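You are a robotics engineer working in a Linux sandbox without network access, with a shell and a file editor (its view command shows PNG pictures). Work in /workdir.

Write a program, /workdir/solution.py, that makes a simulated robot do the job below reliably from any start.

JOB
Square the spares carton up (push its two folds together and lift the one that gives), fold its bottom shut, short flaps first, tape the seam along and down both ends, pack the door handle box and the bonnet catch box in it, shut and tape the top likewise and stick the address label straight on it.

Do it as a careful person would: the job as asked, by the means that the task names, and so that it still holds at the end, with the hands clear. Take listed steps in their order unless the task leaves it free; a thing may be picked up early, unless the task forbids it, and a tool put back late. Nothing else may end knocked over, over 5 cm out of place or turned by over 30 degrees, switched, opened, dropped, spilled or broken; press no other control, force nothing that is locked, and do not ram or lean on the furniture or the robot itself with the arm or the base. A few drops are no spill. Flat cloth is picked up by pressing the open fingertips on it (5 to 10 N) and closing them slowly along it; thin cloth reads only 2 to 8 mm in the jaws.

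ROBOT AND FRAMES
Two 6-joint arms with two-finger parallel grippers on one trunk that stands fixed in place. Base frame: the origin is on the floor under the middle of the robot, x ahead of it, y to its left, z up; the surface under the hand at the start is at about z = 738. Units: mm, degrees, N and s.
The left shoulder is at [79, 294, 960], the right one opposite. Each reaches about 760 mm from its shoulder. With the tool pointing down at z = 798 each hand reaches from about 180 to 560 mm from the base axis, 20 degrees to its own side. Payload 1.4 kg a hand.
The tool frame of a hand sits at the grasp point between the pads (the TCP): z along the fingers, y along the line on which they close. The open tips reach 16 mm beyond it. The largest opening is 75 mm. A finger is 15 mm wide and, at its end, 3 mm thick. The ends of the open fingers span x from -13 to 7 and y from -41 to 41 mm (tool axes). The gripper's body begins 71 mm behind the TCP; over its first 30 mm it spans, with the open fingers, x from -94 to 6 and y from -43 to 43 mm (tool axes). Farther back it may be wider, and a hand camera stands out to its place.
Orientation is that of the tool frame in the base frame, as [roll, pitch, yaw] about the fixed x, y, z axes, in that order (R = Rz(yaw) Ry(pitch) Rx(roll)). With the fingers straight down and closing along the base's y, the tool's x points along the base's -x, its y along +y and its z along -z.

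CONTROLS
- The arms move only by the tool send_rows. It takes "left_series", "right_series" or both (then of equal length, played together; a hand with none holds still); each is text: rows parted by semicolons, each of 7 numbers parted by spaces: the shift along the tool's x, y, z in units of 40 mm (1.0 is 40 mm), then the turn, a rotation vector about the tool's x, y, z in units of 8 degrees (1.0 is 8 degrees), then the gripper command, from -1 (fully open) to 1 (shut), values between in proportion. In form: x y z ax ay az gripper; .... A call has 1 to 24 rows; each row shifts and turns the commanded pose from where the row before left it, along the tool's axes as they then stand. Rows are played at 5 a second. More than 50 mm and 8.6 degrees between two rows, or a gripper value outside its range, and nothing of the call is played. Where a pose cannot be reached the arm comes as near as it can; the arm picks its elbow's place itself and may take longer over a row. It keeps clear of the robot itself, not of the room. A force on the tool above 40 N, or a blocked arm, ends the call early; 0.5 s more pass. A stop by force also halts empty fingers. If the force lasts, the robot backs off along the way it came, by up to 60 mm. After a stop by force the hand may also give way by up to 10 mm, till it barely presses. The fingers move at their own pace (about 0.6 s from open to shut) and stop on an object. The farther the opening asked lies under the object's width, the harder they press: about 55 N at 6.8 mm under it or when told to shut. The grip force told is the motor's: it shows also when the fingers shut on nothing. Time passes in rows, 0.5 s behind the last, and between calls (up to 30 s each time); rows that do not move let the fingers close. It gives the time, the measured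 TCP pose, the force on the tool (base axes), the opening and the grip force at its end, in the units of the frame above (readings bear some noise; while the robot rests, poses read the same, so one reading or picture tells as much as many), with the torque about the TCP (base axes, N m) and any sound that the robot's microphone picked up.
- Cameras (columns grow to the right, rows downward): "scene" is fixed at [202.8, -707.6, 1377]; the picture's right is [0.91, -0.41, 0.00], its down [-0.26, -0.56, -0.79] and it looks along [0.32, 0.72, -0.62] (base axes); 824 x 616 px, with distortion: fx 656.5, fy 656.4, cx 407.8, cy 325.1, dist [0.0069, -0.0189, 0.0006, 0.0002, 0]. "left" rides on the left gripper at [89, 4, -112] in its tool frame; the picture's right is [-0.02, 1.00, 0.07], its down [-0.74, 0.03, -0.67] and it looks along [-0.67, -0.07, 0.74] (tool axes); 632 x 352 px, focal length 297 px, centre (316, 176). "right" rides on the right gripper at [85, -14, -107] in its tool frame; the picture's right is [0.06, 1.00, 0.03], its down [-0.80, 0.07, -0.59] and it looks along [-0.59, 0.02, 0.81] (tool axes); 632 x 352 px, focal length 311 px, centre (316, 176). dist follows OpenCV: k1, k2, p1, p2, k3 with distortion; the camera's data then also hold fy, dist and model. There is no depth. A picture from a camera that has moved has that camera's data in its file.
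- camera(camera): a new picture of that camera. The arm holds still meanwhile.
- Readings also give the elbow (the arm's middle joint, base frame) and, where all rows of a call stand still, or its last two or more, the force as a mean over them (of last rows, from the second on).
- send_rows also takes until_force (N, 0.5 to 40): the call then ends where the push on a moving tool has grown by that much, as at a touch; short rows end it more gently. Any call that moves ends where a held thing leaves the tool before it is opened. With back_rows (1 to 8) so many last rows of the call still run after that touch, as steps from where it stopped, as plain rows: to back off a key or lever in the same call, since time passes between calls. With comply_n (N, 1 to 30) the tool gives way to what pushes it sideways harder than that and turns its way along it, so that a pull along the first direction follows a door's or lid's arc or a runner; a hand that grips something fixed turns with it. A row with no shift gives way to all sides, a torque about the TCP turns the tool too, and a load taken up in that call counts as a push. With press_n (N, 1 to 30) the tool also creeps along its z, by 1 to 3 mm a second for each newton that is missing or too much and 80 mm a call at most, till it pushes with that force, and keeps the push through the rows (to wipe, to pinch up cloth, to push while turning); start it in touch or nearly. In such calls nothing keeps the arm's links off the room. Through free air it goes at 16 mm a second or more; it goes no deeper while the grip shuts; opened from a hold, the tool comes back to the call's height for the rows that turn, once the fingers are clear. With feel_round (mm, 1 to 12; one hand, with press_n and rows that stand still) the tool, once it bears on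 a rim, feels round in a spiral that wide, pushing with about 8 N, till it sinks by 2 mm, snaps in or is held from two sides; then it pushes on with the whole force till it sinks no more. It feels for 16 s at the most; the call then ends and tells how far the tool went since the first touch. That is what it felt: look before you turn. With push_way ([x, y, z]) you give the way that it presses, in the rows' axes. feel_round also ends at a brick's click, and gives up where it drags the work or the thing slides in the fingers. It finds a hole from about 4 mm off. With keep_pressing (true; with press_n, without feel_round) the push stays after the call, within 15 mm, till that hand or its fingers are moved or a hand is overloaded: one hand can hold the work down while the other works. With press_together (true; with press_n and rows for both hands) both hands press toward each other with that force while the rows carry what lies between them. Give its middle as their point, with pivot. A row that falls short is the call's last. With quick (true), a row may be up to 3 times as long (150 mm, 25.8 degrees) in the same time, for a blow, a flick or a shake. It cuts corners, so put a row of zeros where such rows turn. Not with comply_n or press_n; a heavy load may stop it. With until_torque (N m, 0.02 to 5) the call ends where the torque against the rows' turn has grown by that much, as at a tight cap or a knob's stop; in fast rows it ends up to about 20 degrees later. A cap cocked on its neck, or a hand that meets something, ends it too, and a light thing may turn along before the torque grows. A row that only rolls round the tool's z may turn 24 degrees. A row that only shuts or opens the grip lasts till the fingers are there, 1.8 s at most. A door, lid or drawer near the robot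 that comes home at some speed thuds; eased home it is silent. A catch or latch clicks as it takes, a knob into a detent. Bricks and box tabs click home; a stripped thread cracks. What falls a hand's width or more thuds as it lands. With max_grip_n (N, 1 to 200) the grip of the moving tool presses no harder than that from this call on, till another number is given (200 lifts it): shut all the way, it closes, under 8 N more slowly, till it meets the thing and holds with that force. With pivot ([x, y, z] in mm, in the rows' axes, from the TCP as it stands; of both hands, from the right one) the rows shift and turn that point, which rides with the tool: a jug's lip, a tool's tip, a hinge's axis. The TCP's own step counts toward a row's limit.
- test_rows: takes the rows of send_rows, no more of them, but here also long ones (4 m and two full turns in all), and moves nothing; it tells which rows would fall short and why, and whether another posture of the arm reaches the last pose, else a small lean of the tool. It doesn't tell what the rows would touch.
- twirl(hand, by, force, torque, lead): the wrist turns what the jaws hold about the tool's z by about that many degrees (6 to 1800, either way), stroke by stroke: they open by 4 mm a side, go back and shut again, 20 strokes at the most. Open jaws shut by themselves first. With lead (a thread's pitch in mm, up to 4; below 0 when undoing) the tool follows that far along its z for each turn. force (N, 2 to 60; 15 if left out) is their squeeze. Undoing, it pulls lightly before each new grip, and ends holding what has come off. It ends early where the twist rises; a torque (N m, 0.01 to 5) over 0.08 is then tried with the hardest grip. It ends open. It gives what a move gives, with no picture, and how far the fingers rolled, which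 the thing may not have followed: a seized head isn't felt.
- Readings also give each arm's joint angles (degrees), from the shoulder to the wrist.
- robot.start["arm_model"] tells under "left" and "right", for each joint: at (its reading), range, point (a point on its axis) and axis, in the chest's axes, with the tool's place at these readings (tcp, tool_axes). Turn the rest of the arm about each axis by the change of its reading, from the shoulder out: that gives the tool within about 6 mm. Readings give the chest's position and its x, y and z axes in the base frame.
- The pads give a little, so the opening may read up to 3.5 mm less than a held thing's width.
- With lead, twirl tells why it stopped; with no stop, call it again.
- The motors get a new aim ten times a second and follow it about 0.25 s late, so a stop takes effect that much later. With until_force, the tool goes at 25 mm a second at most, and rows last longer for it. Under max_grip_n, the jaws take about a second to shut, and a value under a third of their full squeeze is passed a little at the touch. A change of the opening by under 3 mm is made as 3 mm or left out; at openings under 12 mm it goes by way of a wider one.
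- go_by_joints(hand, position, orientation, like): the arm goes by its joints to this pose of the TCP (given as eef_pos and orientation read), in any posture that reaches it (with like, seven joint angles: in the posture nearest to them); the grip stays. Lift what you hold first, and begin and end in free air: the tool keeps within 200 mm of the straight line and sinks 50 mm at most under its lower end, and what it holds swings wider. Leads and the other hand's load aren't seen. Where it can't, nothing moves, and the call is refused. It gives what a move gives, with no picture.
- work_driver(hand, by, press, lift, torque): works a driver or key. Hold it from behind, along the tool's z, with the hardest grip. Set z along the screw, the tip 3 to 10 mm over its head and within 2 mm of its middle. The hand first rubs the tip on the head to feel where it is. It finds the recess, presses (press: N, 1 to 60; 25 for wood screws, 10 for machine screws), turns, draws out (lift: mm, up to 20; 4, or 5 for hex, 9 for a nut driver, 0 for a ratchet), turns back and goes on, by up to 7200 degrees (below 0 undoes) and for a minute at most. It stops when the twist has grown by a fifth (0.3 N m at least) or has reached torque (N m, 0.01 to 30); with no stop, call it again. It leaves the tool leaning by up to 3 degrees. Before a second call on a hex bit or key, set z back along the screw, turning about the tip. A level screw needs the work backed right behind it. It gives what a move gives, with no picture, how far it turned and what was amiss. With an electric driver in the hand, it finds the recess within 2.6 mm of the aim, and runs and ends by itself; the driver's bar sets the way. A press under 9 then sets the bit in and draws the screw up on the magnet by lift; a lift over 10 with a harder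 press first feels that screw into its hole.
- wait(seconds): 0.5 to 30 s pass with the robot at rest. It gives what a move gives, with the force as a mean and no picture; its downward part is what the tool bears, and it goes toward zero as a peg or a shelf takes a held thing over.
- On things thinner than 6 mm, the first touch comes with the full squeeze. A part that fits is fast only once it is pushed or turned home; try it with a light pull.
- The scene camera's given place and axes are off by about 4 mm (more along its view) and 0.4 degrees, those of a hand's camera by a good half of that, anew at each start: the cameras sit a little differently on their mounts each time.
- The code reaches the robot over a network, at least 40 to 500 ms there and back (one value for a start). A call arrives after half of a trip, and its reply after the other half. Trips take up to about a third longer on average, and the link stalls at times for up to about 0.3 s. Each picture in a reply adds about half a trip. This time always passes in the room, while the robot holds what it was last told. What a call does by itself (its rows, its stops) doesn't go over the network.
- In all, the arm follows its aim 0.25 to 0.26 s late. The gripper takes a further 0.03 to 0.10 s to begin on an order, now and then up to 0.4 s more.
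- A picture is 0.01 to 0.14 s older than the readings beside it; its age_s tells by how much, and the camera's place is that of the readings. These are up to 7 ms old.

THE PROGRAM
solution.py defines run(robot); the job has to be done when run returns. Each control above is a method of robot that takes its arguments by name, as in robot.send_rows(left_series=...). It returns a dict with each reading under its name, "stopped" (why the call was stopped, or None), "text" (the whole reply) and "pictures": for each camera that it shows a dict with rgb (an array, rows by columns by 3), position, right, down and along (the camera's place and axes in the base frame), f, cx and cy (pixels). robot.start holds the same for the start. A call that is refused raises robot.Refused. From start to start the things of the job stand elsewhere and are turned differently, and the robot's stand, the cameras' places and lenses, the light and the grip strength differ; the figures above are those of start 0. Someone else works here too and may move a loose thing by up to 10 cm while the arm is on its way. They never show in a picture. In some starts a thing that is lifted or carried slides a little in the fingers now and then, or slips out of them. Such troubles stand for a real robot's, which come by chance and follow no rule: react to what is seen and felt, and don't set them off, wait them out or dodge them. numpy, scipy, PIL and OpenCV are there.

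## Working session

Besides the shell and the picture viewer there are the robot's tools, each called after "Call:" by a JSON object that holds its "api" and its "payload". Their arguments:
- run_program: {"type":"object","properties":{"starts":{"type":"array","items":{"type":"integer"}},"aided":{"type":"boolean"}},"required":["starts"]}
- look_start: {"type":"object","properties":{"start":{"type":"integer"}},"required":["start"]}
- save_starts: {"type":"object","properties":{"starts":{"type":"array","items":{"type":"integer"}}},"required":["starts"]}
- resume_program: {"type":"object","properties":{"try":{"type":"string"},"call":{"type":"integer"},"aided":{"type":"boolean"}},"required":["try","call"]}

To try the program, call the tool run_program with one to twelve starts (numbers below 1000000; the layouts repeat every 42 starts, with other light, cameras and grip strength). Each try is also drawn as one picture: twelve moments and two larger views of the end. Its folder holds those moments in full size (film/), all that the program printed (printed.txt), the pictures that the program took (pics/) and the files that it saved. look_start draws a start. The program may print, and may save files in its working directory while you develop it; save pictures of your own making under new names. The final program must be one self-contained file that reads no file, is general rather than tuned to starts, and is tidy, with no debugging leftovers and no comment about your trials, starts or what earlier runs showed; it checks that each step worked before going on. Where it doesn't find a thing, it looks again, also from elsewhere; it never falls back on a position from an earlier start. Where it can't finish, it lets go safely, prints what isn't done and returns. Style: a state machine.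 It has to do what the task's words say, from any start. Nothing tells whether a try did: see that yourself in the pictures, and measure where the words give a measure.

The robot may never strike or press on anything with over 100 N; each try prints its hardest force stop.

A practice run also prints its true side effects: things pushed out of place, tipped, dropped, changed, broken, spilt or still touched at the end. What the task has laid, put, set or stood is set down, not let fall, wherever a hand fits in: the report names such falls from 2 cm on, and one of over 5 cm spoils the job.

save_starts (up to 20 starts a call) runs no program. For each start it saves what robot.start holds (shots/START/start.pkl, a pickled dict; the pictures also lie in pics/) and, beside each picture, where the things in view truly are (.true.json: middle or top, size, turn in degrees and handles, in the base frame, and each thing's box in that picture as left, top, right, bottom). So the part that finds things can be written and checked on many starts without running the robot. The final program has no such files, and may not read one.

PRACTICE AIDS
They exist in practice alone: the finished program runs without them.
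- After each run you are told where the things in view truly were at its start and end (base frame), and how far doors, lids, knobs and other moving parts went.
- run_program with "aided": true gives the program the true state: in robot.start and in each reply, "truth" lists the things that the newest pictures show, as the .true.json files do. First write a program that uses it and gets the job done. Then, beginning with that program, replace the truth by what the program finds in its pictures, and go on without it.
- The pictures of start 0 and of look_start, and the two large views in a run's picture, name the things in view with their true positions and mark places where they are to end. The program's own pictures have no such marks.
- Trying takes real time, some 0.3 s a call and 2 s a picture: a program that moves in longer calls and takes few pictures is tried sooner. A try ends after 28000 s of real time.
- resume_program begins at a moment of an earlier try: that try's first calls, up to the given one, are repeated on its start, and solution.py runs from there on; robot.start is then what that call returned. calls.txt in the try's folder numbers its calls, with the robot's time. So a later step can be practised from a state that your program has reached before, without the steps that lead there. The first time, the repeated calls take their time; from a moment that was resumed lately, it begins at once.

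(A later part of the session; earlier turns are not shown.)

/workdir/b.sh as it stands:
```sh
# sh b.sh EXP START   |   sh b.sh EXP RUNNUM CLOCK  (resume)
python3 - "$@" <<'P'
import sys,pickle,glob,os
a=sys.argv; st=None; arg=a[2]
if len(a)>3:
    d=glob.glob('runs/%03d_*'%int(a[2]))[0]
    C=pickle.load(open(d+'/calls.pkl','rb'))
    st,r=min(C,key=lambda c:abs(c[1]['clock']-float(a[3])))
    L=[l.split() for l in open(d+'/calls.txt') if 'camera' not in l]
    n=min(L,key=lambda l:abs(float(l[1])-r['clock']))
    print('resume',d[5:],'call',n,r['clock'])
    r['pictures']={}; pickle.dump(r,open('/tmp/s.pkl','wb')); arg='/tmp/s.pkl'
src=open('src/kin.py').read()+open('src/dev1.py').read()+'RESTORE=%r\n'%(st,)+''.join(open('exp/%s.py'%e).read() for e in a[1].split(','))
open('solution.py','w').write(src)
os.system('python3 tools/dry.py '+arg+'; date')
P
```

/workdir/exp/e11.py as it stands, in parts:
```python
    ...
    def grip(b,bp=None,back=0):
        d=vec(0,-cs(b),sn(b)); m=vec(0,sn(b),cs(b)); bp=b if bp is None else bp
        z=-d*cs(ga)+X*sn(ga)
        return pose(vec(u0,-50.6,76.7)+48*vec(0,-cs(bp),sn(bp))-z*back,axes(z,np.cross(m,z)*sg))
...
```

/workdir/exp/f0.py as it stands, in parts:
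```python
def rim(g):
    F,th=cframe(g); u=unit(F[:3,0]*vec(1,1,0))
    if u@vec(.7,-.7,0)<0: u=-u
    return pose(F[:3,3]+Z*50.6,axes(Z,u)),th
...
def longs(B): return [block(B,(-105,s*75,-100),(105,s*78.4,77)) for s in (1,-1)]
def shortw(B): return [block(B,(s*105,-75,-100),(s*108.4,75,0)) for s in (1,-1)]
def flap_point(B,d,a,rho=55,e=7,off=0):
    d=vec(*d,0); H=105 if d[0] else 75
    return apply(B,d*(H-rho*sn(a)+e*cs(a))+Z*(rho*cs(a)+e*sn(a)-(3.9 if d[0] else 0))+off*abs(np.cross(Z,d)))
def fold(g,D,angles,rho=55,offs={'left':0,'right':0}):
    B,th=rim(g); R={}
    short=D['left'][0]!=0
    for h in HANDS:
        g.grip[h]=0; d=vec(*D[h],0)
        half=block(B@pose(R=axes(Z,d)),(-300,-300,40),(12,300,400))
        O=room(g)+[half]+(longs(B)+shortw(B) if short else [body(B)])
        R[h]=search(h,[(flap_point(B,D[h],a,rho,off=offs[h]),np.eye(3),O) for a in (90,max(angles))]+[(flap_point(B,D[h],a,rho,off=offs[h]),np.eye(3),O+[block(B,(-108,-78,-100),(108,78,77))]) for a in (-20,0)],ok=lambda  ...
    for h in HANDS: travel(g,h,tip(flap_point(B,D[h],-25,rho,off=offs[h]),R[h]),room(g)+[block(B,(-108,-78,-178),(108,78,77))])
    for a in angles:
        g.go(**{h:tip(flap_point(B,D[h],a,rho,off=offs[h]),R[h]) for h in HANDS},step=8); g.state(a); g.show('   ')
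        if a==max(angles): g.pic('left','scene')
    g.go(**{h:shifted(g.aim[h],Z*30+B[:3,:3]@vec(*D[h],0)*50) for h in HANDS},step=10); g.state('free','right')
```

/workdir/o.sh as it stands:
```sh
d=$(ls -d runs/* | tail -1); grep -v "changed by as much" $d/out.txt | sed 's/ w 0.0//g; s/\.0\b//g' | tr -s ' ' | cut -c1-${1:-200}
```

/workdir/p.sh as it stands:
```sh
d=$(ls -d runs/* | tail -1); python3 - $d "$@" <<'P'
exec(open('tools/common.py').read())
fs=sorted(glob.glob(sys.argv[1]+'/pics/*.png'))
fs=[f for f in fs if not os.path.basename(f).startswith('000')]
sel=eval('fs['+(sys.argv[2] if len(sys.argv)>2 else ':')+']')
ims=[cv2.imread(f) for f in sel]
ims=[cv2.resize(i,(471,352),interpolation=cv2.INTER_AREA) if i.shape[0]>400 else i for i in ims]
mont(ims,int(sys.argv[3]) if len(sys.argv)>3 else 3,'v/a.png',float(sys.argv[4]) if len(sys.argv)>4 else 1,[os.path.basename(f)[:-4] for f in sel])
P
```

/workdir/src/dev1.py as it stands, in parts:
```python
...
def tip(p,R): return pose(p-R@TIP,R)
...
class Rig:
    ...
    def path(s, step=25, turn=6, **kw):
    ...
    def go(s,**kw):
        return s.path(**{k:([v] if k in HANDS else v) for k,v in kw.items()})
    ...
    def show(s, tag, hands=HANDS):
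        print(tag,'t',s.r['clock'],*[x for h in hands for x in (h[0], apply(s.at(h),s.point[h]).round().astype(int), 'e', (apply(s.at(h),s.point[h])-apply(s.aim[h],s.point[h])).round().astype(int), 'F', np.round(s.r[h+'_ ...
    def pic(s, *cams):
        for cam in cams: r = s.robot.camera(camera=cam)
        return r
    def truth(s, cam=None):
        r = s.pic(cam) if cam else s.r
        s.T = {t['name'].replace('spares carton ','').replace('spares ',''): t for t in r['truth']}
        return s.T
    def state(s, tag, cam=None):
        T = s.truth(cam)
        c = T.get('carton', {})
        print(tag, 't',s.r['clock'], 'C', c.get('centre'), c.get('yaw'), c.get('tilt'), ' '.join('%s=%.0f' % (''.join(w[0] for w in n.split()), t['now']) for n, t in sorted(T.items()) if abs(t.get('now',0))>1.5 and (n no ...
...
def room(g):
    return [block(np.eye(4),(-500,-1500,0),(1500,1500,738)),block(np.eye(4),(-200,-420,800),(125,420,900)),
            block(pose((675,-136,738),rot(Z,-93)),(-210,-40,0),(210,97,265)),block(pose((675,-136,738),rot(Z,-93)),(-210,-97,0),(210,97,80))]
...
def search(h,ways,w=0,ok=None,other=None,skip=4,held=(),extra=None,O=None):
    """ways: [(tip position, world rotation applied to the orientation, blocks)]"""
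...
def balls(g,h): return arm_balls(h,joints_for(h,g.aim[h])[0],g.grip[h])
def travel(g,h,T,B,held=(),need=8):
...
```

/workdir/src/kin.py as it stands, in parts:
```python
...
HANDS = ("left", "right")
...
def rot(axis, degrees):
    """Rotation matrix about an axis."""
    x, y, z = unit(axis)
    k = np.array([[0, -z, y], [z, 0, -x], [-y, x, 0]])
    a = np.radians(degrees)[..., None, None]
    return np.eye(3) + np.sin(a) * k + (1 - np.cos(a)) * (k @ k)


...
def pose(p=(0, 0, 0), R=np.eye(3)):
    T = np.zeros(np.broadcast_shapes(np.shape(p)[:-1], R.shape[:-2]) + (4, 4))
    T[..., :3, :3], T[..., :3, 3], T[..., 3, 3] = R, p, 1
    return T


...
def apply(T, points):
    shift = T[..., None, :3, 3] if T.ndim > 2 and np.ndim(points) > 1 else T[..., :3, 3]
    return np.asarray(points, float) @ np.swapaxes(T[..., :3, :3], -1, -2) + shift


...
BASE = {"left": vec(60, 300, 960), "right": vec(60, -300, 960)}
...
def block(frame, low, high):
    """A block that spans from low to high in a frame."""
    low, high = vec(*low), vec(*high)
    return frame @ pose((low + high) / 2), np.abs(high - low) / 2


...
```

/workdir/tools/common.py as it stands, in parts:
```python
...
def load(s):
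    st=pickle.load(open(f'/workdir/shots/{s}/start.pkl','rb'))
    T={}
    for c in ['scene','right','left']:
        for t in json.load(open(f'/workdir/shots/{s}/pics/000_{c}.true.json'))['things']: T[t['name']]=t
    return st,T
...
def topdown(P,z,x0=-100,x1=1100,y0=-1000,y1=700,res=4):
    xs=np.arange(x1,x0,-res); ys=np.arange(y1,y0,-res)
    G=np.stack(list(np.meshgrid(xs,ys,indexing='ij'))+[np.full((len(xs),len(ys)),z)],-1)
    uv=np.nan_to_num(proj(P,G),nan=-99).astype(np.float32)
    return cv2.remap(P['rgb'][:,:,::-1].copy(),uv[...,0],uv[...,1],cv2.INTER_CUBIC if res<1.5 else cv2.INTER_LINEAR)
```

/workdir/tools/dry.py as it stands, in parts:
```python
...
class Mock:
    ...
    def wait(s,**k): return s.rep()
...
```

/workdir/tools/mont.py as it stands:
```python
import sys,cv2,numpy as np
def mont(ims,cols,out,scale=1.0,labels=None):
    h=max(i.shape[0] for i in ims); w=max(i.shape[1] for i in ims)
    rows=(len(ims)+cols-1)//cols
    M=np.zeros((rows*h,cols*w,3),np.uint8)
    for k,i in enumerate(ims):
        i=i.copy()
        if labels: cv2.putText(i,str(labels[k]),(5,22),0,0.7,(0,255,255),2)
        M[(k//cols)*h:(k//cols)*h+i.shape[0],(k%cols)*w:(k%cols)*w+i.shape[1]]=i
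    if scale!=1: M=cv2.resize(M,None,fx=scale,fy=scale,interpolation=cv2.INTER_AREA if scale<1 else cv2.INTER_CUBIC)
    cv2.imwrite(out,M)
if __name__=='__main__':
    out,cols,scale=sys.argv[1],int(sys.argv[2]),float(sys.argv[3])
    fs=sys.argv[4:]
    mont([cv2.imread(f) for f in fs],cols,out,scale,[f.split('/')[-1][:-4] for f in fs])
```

```bash
cd /workdir && sed -i 's/half=block(B@pose(R=axes(Z,d)),(-300,-300,40),(12,300,400))/half=block(B@pose(R=axes(Z,d if short else d*0.6-X*d[1])),(-300,-300,40),(12,300,400))/; s/for a in (-20,0)/for a in (-25,0)/; s/O\[:,2,2\]<-0.6/O[:,2,2]<-0.45/' exp/f0.py && sh b.sh f0,e12 18 70
```

```text
dry ok 41 calls
search left margin 44 clear 6 z [ 0.1 -0.5 -0.8] x [-0.3  0.8 -0.5]
search right margin 28 clear 7 z [ 0.2  0.5 -0.8] x [-0.5 -0.7 -0.5]
search left margin 31 clear 6 z [ 0.3 -0.6 -0.8] x [-0.9  0.2 -0.4]
search right margin 44 clear 7 z [ 0.3  0.4 -0.8] x [-0.9  0.2 -0.3]

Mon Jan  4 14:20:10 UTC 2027
resume 018_start13 call ['38', '70.8', 's', 'wait'] 70.8
```

Call:
{"api": "resume_program", "payload": {"try": "018_start13", "call": 38, "aided": true}}

```text
start 13: the program ran to its end; ended at 160 s after 41 calls; force stops 0; side effects: none; picture: runs/019_start13/film.png
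truly, at the start (base frame, mm): spares carton middle [394.0, -155.0, 740.0], turned -100.0 degrees; door handle box middle [347.0, 103.0, 755.0], turned -130.0 degrees; spares carton inside top [350.0, -148.0, 817.0], turned -100.0 degrees; bonnet catch box middle [358.0, 258.0, 756.0], turned 29.0 degrees; address label middle [545.0, 205.0, 814.0], turned -101.0 degrees; spares carton left bottom flap middle [316.0, -111.0, 747.0], turned to 0.0 degrees (shut 90.0, open 0.0); spares carton front bottom flap middle [307.0, -140.0, 740.0], turned to 0.0 degrees (shut 90.0, open 0.0); label feeder middle [571.0, 199.0, 776.0], turned -101.0 degrees; spares carton left wall middle [399.0, -126.0, 747.0], turned to 2.0 degrees (shut 90.0, open 0.0); spares carton back bottom flap middle [281.0, -288.0, 749.0], turned to 0.0 degrees (shut 90.0, open 0.0); spares carton right bottom flap middle [280.0, -318.0, 743.0], turned to -0.0 degrees (shut 90.0, open 0.0); spares carton back wall middle [368.0, -303.0, 749.0], turned to 178.0 degrees (shut 90.0, open 0.0); spares carton left top flap middle [483.0, -140.0, 747.0], turned to 0.0 degrees (shut 90.0, open 0.0); spares carton front top flap middle [482.0, -171.0, 740.0], turned to 0.0 degrees (shut 90.0, open 0.0); spares carton right wall middle [363.0, -333.0, 743.0], turned to 2.0 degrees (shut 90.0, open 0.0); spares carton back top flap middle [456.0, -318.0, 749.0], turned to 0.0 degrees (shut 90.0, open 0.0)
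truly, at the end (base frame, mm): spares carton middle [288.0, -112.0, 865.0], turned -39.0 degrees; spares carton inside top [337.0, -53.0, 910.0], turned -39.0 degrees; address label middle [545.0, 205.0, 814.0], turned -101.0 degrees; spares carton back bottom flap middle [443.0, -88.0, 953.0], turned to -8.1 degrees (shut 90.0, open 0.0); spares carton front bottom flap middle [289.0, -111.0, 954.0], turned to 1.2 degrees (shut 90.0, open 0.0); spares carton right bottom flap middle [444.0, -161.0, 949.0], turned to 13.7 degrees (shut 90.0, open 0.0); spares carton back wall middle [440.0, -92.0, 865.0], turned to 134.1 degrees (shut 90.0, open 0.0); spares carton left bottom flap middle [283.0, -34.0, 950.0], turned to 0.5 degrees (shut 90.0, open 0.0); spares carton right wall middle [446.0, -170.0, 865.0], turned to 45.9 degrees (shut 90.0, open 0.0); spares carton left wall middle [283.0, -33.0, 865.0], turned to 45.9 degrees (shut 90.0, open 0.0); spares carton back top flap middle [438.0, -94.0, 776.0], turned to 4.5 degrees (shut 90.0, open 0.0); spares carton front top flap middle [287.0, -113.0, 776.0], turned to -1.9 degrees (shut 90.0, open 0.0); spares carton right top flap middle [445.0, -171.0, 780.0], turned to -1.5 degrees (shut 90.0, open 0.0); leaflet middle [674.0, -136.0, 871.0], turned -93.0 degrees
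truly, parts that move: spares carton left bottom flap turns from 90 (shut) to 0 (open) degrees: 0 at the start, -3.9 to 21.5 on the way, 0.5 at the end; spares carton front bottom flap turns from 90 (shut) to 0 (open) degrees: 0 at the start, -6.1 to 5.3 on the way, 1.2 at the end; spares carton left wall turns from 90 (shut) to 0 (open) degrees: 2 at the start, 2 to 85.7 on the way, 45.9 at the end; spares carton back bottom flap turns from 90 (shut) to 0 (open) degrees: 0 at the start, -20.6 to 1.5 on the way, -8.1 at the end; spares carton right bottom flap turns from 90 (shut) to 0 (open) degrees: -0 at the start, -0 to 45.1 on the way, 13.7 at the end; spares carton back wall turns from 90 (shut) to 0 (open) degrees: 178 at the start, 94.3 to 178 on the way, 134.1 at the end; spares carton left top flap turns from 90 (shut) to 0 (open) degrees: 0 at the start, -6.4 to 0 on the way, -1.1 at the end; spares carton front top flap turns from 90 (shut) to 0 (open) degrees: 0 at the start, -13.2 to 2.1 on the way, -1.9 at the end
```

```bash
cd /workdir && sh o.sh; sh p.sh 1:
```

```text
search left margin 44 clear 6 z [ 0.1 -0.5 -0.8] x [-0.3 0.8 -0.5]
search right margin 28 clear 7 z [ 0.2 0.5 -0.8] x [-0.5 -0.7 -0.5]
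0 t 78.7 C [300, -120, 865] -70 90 bbf=-5 lw=79
 t 78.7 l [337 -3 967] e [-1 0 0] F [ 0 0 -1] r [ 414 -213 966] e [ 0 0 -1] F [ 2 -1 1]
25 t 80.1 C [301, -118, 865] -70 90 bbf=-5 lbf=10 lw=79 rbf=9
 t 80.1 l [342 -18 965] e [-4 7 0] F [-1 2 1] r [ 413 -200 965] e [ 7 -9 0] F [ 1 -2 2]
50 t 81.5 C [295, -121, 865] -66 90 bbf=-5 lbf=15 lw=75 rbf=19
 t 81.5 l [349 -22 950] e [-4 22 -3] F [-2 6 2] r [ 413 -191 956] e [ 14 -20 4] F [ 3 -5 2]
75 t 82.9 C [291, -126, 865] -60 90 bbf=-13 btf=3 fbf=-4 lbf=18 lw=70 rbf=37
 t 82.9 l [349 -26 932] e [-9 31 -1] F [-2 8 5] r [ 417 -177 948] e [ 22 -19 15] F [ 0 -5 7]
95 t 84.1 C [298, -135, 865] -55 90 bbf=-18 btf=10 fbf=-5 lbf=20 lw=68 rbf=44
 t 84.1 l [351 -28 920] e [-8 33 7] F [-2 9 8] r [ 428 -172 943] e [ 35 -17 29] F [-1 -6 13]
115 t 85.3 C [305, -132, 865] -54 91 bbf=-19 btf=16 fbf=-6 ftf=-5 lbf=22 lw=68 rbf=45 rtf=-3
 t 85.3 l [356 -24 912] e [-3 35 18] F [-2 12 16] r [ 436 -167 940] e [ 42 -10 46] F [-1 -6 15]
135 t 86.5 C [317, -139, 865] -51 92 bbf=-20 btf=19 fbf=-4 ftf=-5 lbf=17 ltf=-6 lw=68 rbf=45 rtf=-5
 t 86.5 l [363 -29 911] e [ 7 21 33] F [-4 13 18] r [ 450 -169 938] e [53 -4 61] F [-4 -7 19]
150 t 87.5 C [317, -140, 865] -51 92 bbf=-19 btf=19 fbf=-3 ftf=-4 lbf=15 ltf=-6 lw=68 rbf=45 rtf=-5
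 t 87.5 l [362 -29 911] e [10 11 43] F [-5 11 18] r [ 457 -175 932] e [57 0 64] F [-4 -6 18]
110 t 89.4 C [314, -145, 865] -51 91 bbf=-18 btf=16 fbf=-5 lbf=19 lw=68 rbf=44 rtf=-3
 t 89.4 l [359 -33 913] e [ 0 27 14] F [-5 9 8] r [ 452 -178 933] e [ 58 -22 33] F [ 3 -6 8]
80 t 90.8 C [298, -150, 865] -53 90 bbf=-12 btf=6 fbf=-4 ftf=2 lbf=22 lw=74 rbf=43
 t 90.8 l [340 -29 917] e [-18 30 -12] F [-3 6 0] r [ 430 -181 938] e [ 36 -24 9] F [ 4 -5 0]
50 t 92.2 C [285, -149, 865] -55 90 bbf=-9 btf=6 fbf=-2 ftf=2 lbf=16 lw=75 rbf=38
 t 92.2 l [343 -31 942] e [-11 14 -11] F [-1 2 -1] r [ 410 -182 952] e [ 11 -11 0] F [ 2 -2 0]
free t 94 C [281, -144, 865] -56 90 bbf=-8 btf=6 lbf=8 lw=75 rbf=23
20s t 114.7 C [281, -144, 865] -56 90 bbf=-8 btf=6 lbf=8 lw=75 rbf=23
search left margin 39 clear 7 z [ 0.2 -0.5 -0.8] x [-1. -0. -0.3]
search right margin 31 clear 7 z [ 0.2 0.5 -0.8] x [-1. -0. -0.2]
0 t 124.3 C [280, -145, 865] -55 90 bbf=-5 btf=6 lbf=8 lw=74 rbf=23
 t 124.3 l [424 -72 967] e [ 2 2 -4] F [ 2 -1 1] r [ 283 -167 970] e [-3 -2 -1] F [0 1 0]
25 t 125.7 C [286, -139, 865] -54 90 bbf=-6 btf=9 lbf=8 lw=72 rbf=23
 t 125.7 l [430 -68 967] e [29 20 -1] F [3 4 3] r [ 288 -160 970] e [-17 -8 1] F [-6 -4 4]
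50 t 127.1 C [291, -133, 865] -53 91 bbf=-6 btf=13 ftf=-5 lbf=8 lw=70 rbf=23 rtf=-2
 t 127.1 l [439 -65 968] e [54 34 11] F [8 8 4] r [ 294 -154 969] e [-29 -13 13] F [-10 -10 14]
75 t 128.5 C [299, -126, 863] -53 91 bbf=-7 btf=18 ftf=-13 lbf=8 lw=67 rbf=23 rtf=-4
 t 128.5 l [452 -65 967] e [78 41 31] F [10 11 7] r [ 303 -146 964] e [-31 -13 28] F [-10 -13 20]
90 t 129.5 C [283, -105, 865] -27 90 bbf=-6 btf=5 fbf=5 ftf=-3 lbf=-4 lw=15 rbf=7 rtf=-4
 t 129.5 l [ 400 -112 948] e [30 -3 26] F [1 1 0] r [ 319 -130 929] e [-18 1 7] F [-2 -1 1]
105 t 130.5 C [284, -117, 865] -13 90 bbf=-9 btf=3 fbf=2 ftf=-3 lw=10 rbf=9 rtf=-2
 t 130.5 l [ 376 -110 920] e [ 6 -1 12] F [0 1 3] r [ 336 -131 911] e [-1 0 3] F [ 0 -1 1]
120 t 131.5 C [283, -118, 865] -13 90 bbf=-11 btf=2 ftf=-2 lw=8 rbf=11 rtf=-2
 t 131.5 l [ 377 -115 919] e [ 4 -9 25] F [-1 1 4] r [ 334 -133 897] e [0 0 3] F [0 0 0]
90 t 133.2 C [281, -123, 865] -9 89 bbf=-10 btf=3 ftf=-2 lw=13 rbf=10 rtf=-2
 t 133.2 l [ 370 -105 921] e [ 0 4 -2] F [ 0 1 -1] r [ 332 -134 917] e [-5 -3 -5] F [-1 0 -1]
60 t 134.7 C [281, -125, 869] -13 88 bbf=-9 btf=3 ftf=-2 lw=17 rbf=10 rtf=-2
 t 134.7 l [376 -99 943] e [-3 4 -6] F [-2 2 -1] r [ 324 -139 944] e [-3 -2 -5] F [ 0 0 -1]
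30 t 136.1 C [281, -121, 865] -34 88 bbf=-8 btf=4 ftf=-2 lw=33 rbf=11 rtf=-2
 t 136.1 l [397 -88 967] e [-1 2 0] F [ 1 0 -1] r [ 309 -151 965] e [ 0 -1 -2] F [ 0 0 -1]
free t 137.9 C [288, -112, 865] -39 90 bbf=-8 btf=4 ftf=-2 lw=46 rbf=14
20s t 158.9 C [288, -112, 865] -39 90 bbf=-8 btf=4 ftf=-2 lw=46 rbf=14
```

View /workdir/v/a.png

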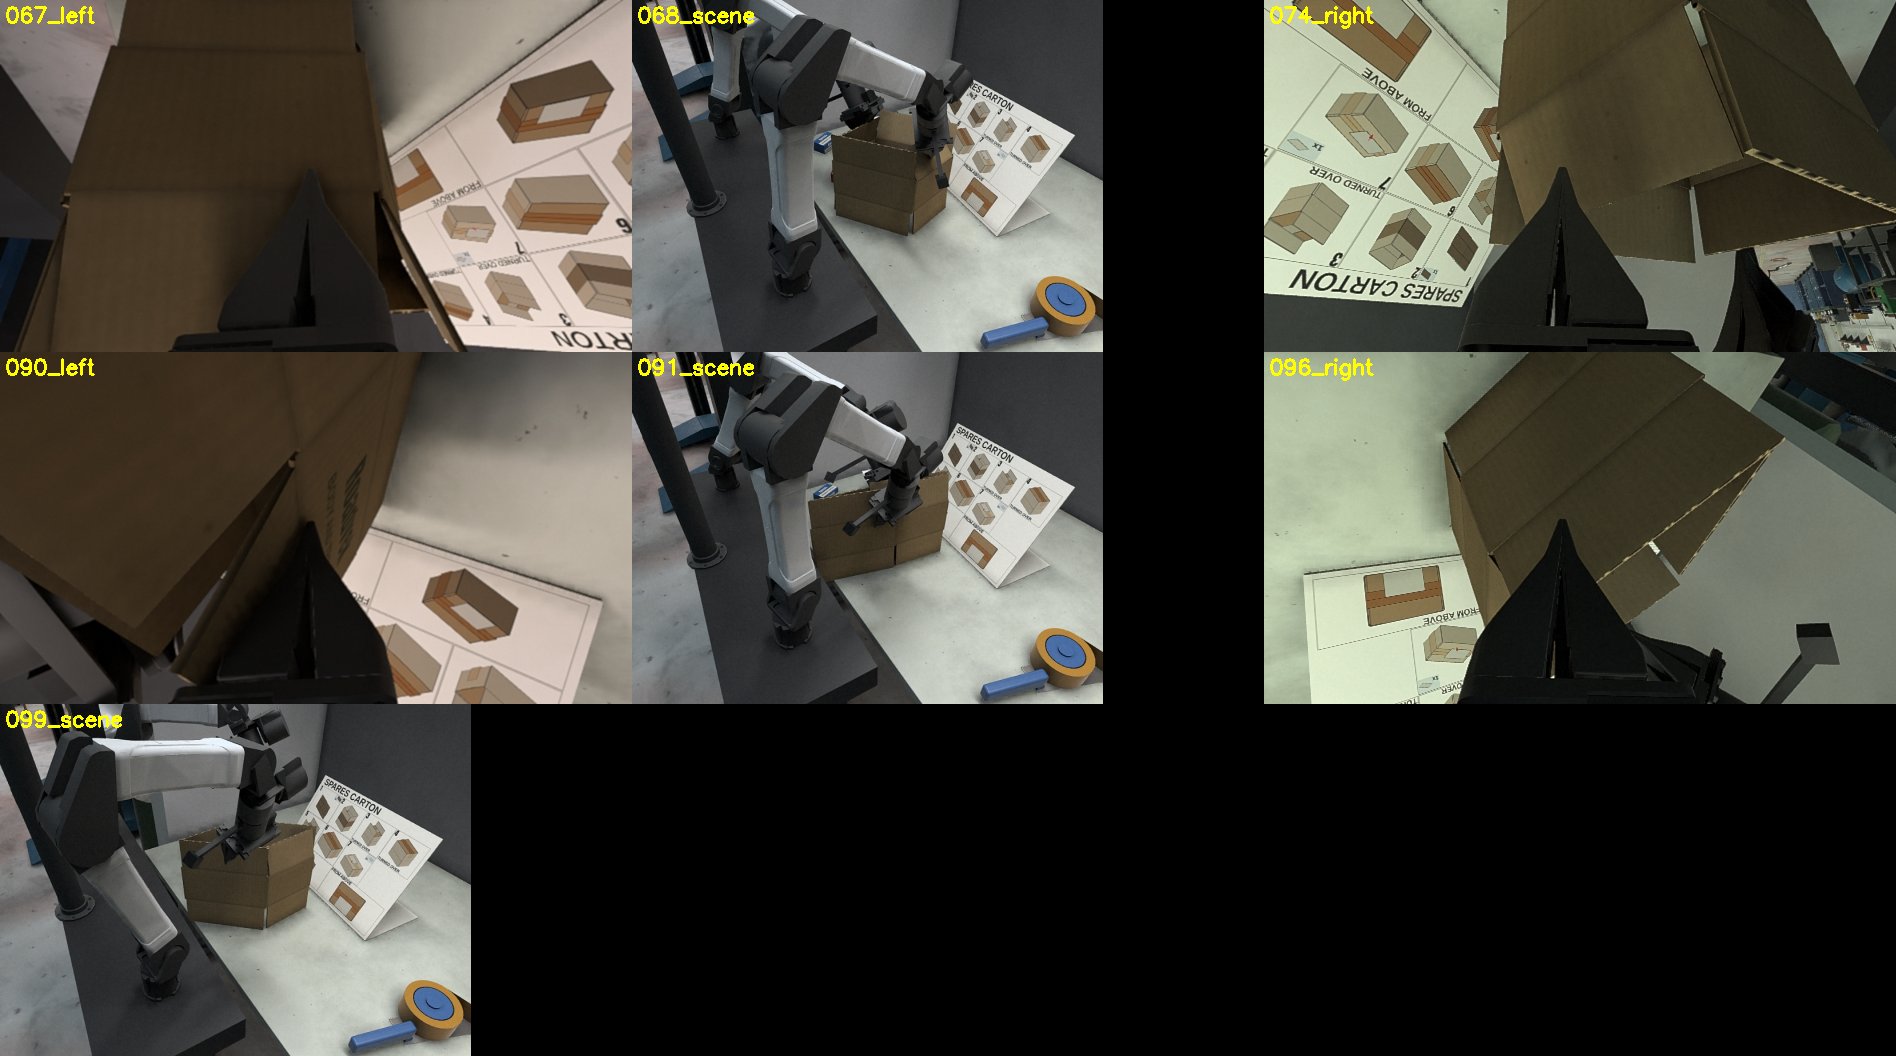

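```bash
cd /workdir
cat > exp/e13.py <<'E'

def main(g):
    g.truth('scene'); B,th=rim(g); h='right'; d=(1,0); off=15; g.grip[h]=0
    g.go(left=(g.aim['left'],-Z*3)); g.state('held')
    O=room(g)+longs(B)+shortw(B)
    P=lambda a: flap_point(B,d,a,58,off=off)
    R=search(h,[(P(a),np.eye(3),O) for a in (90,140)]+[(P(a),np.eye(3),O+[block(B,(-108,-78,-100),(108,78,77))]) for a in (-25,0)],ok=lambda O:O[:,2,2]<-0.6,other=balls(g,'left'))
    travel(g,h,tip(P(-25),R),room(g)+[block(B,(-108,-78,-178),(108,78,77))])
    for a in (0,15,30,50,70,90):
        g.go(right=tip(P(a),R),step=8); g.state(a); g.show('   ',[h])
    def arc(a,b): g.path(right=[tip(P(x),R) for x in np.linspace(a,b,6)[1:]],step=10)
    g.pic('right','left')
    arc(90,20); g.state('rel'); arc(20,90)
    for a in (110,130,150):
        g.go(right=tip(P(a),R),step=8); g.state(a); g.show('   ',[h])
    g.pic('right')
    arc(150,30); g.state('rel')
    for k in range(2):
        arc(30,150); g.state('again'); g.show('   ',[h]); arc(150,30); g.state('rel')
    arc(30,150); g.r=g.robot.wait(seconds=25); g.state('25s');g.show('   ',[h]); arc(150,30); g.state('rel')
    g.r=g.robot.wait(seconds=20); g.state('20s','right')
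E
sh b.sh f0,e13 18 60.4
```

```text
dry ok 28 calls
search right margin 21 clear 17 z [ 0.1  0.6 -0.8] x [-0.2 -0.8 -0.6]

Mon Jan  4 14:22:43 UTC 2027
resume 018_start13 call ['31', '60.4', 's', 'send_rows'] 60.4
```

Call:
{"api": "resume_program", "payload": {"try": "018_start13", "call": 31, "aided": true}}

```text
start 13: the program ran to its end; ended at 155 s after 28 calls; force stops 0; side effects: parcel back bottom is still touched; picture: runs/020_start13/film.png
truly, at the start (base frame, mm): spares carton middle [394.0, -155.0, 740.0], turned -100.0 degrees; door handle box middle [347.0, 103.0, 755.0], turned -130.0 degrees; spares carton inside top [350.0, -148.0, 817.0], turned -100.0 degrees; bonnet catch box middle [358.0, 258.0, 756.0], turned 29.0 degrees; address label middle [545.0, 205.0, 814.0], turned -101.0 degrees; spares carton left bottom flap middle [316.0, -111.0, 747.0], turned to 0.0 degrees (shut 90.0, open 0.0); spares carton front bottom flap middle [307.0, -140.0, 740.0], turned to 0.0 degrees (shut 90.0, open 0.0); label feeder middle [571.0, 199.0, 776.0], turned -101.0 degrees; spares carton left wall middle [399.0, -126.0, 747.0], turned to 2.0 degrees (shut 90.0, open 0.0); spares carton back bottom flap middle [281.0, -288.0, 749.0], turned to 0.0 degrees (shut 90.0, open 0.0); spares carton right bottom flap middle [280.0, -318.0, 743.0], turned to -0.0 degrees (shut 90.0, open 0.0); spares carton back wall middle [368.0, -303.0, 749.0], turned to 178.0 degrees (shut 90.0, open 0.0); spares carton left top flap middle [483.0, -140.0, 747.0], turned to 0.0 degrees (shut 90.0, open 0.0); spares carton front top flap middle [482.0, -171.0, 740.0], turned to 0.0 degrees (shut 90.0, open 0.0); spares carton right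 wall middle [363.0, -333.0, 743.0], turned to 2.0 degrees (shut 90.0, open 0.0); spares carton back top flap middle [456.0, -318.0, 749.0], turned to 0.0 degrees (shut 90.0, open 0.0)
truly, at the end (base frame, mm): spares carton middle [340.0, 7.0, 865.0], turned -69.0 degrees; bonnet catch box middle [358.0, 258.0, 756.0], turned 29.0 degrees; address label middle [545.0, 205.0, 814.0], turned -101.0 degrees; spares carton back bottom flap middle [457.0, -91.0, 954.0], turned to -2.1 degrees (shut 90.0, open 0.0); spares carton right bottom flap middle [435.0, -141.0, 950.0], turned to 1.4 degrees (shut 90.0, open 0.0); spares carton back wall middle [456.0, -92.0, 865.0], turned to 153.2 degrees (shut 90.0, open 0.0); spares carton right wall middle [435.0, -142.0, 865.0], turned to 26.8 degrees (shut 90.0, open 0.0); spares carton front bottom flap middle [341.0, 7.0, 954.0], turned to 0.8 degrees (shut 90.0, open 0.0); spares carton left bottom flap middle [361.0, 57.0, 950.0], turned to -0.0 degrees (shut 90.0, open 0.0); spares carton left wall middle [361.0, 57.0, 865.0], turned to 26.8 degrees (shut 90.0, open 0.0); spares carton back top flap middle [455.0, -92.0, 776.0], turned to 1.2 degrees (shut 90.0, open 0.0); spares carton right top flap middle [435.0, -142.0, 780.0], turned to -0.4 degrees (shut 90.0, open 0.0); spares carton front top flap middle [341.0, 7.0, 776.0], turned to 0.3 degrees (shut 90.0, open 0.0); leaflet middle [674.0, -136.0, 871.0], turned -93.0 degrees; blue tape gun middle [487.0, -555.0, 767.0], turned -15.0 degrees
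truly, parts that move: spares carton left bottom flap turns from 90 (shut) to 0 (open) degrees: 0 at the start, 0 to 0 on the way, -0 at the end; spares carton front bottom flap turns from 90 (shut) to 0 (open) degrees: 0 at the start, 0 to 0.9 on the way, 0.8 at the end; spares carton left wall turns from 90 (shut) to 0 (open) degrees: 2 at the start, 2 to 85.7 on the way, 26.8 at the end; spares carton back bottom flap turns from 90 (shut) to 0 (open) degrees: 0 at the start, -20.6 to 1.5 on the way, -2.1 at the end; spares carton right bottom flap turns from 90 (shut) to 0 (open) degrees: -0 at the start, -0 to 6.5 on the way, 1.4 at the end; spares carton back wall turns from 90 (shut) to 0 (open) degrees: 178 at the start, 94.3 to 178 on the way, 153.2 at the end; spares carton left top flap turns from 90 (shut) to 0 (open) degrees: 0 at the start, 0 to 1.6 on the way, 1.6 at the end; spares carton front top flap turns from 90 (shut) to 0 (open) degrees: 0 at the start, -0.3 to 1.7 on the way, 0.3 at the end
```

```bash
cd /workdir && sh o.sh; sh p.sh 1: 2
```

```text
held t 61.6 C [300, -120, 866] -70 90 bbf=-3 ftf=2 lw=79
search right margin 22 clear 17 z [ 0.1 0.6 -0.8] x [-0.2 -0.8 -0.6]
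0 t 67 C [300, -119, 865] -70 90 bbf=-3 ftf=2 lw=79
 t 67 r [ 428 -210 970] e [ 1 -1 -2] F [1 0 1]
15 t 68 C [298, -115, 865] -70 90 bbf=-3 lw=77 rbf=6
 t 68 r [ 425 -202 969] e [ 2 -7 -3] F [-1 -2 -1]
30 t 69 C [299, -76, 865] -70 90 bbf=-3 lw=62 rbf=5
 t 69 r [ 417 -186 964] e [ 0 -5 -3] F [ 1 -1 0]
50 t 70.3 C [306, -46, 865] -70 90 bbf=-3 lw=51 rbf=5
 t 70.3 r [ 410 -171 953] e [-2 -6 -4] F [ 0 -1 1]
70 t 71.5 C [311, -34, 865] -70 90 bbf=-3 lw=45 rbf=6
 t 71.5 r [ 408 -162 941] e [ 0 -9 1] F [-1 -2 2]
90 t 72.6 C [320, -17, 865] -70 90 bbf=-3 ltf=2 lw=38 rbf=6
 t 72.6 r [ 409 -155 926] e [ 3 -7 6] F [-1 -3 2]
rel t 75.5 C [312, -32, 865] -70 90 bbf=-3 lw=45
110 t 79.3 C [328, -7, 865] -69 90 bbf=-3 btf=2 lw=34 rbf=5
 t 79.3 r [ 408 -151 909] e [ 1 -2 8] F [-2 -2 4]
130 t 80.5 C [332, -3, 865] -69 90 bbf=-3 btf=2 lw=31 rbf=5
 t 80.5 r [ 416 -148 905] e [ 6 9 24] F [-3 -2 8]
150 t 81.8 C [338, 4, 865] -68 90 bbf=-2 btf=2 lw=28 rbf=4
 t 81.8 r [ 418 -160 884] e [ 5 9 17] F [-3 -2 5]
rel t 85.5 C [337, 4, 865] -69 90 bbf=-2 btf=2 lw=28
again t 89.1 C [339, 6, 865] -68 90 bbf=-2 btf=2 lw=27 rbf=4
 t 89.1 r [ 417 -160 883] e [ 4 9 16] F [-3 -2 4]
rel t 92.7 C [339, 6, 865] -69 90 bbf=-2 btf=2 lw=27
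again t 96.3 C [340, 6, 865] -69 90 bbf=-2 btf=2 lw=27 rbf=4
 t 96.3 r [ 417 -160 883] e [ 3 9 16] F [-3 -1 4]
rel t 100 C [340, 6, 865] -69 90 bbf=-2 lw=27
25s t 129.1 C [340, 7, 865] -69 90 bbf=-2 lw=27 rbf=4
 t 129.1 r [ 417 -160 882] e [ 3 9 15] F [-2 -1 4]
rel t 132.8 C [340, 7, 865] -69 90 bbf=-2 lw=27
20s t 153.4 C [340, 7, 865] -69 90 bbf=-2 lw=27
```

View /workdir/v/a.png

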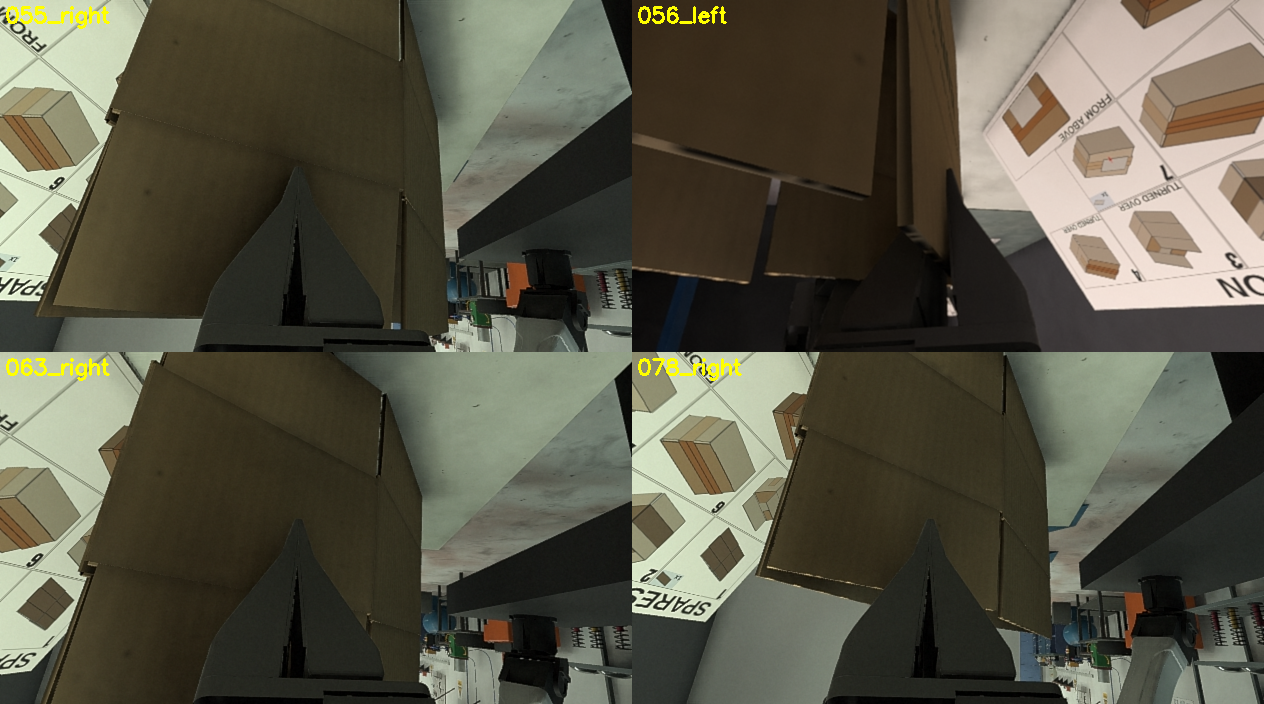

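```bash
cd /workdir
cat > /tmp/t.py <<'P'
exec(open('/workdir/tools/common.py').read())
ims=[]
for s in range(42):
    st,T=load(s); zt=min(t['foot_top_z'][0] for t in T.values() if 'foot_top_z' in t)
    im=topdown(st['pictures']['scene'],zt,50,800,-700,500,4)
    im=(255*(im/255.)**0.8).astype(np.uint8)
    px=lambda x,y:(int((500-y)/4),int((800-x)/4))
    cv2.circle(im,px(380,-80),33,(0,255,0),1)
    for h in HANDS: cv2.circle(im,px(*BASE[h][:2]),3,(0,0,255),-1)
    for n,t in T.items():
        if n in('leaflet','door handle box','bonnet catch box','label feeder'):
            a,b=t['size'][:2]; P=apply(pose(t['centre'],rot(Z,t['yaw'])),[(a/2,b/2,0),(-a/2,b/2,0),(-a/2,-b/2,0),(a/2,-b/2,0)])
            cv2.polylines(im,[np.array([px(*p[:2]) for p in P])],True,(255,0,255),1)
    ims.append(im)
mont(ims,6,'v/a.png',1,[str(s) for s in range(42)])
P
python3 /tmp/t.py
```

```text
(no output)
```

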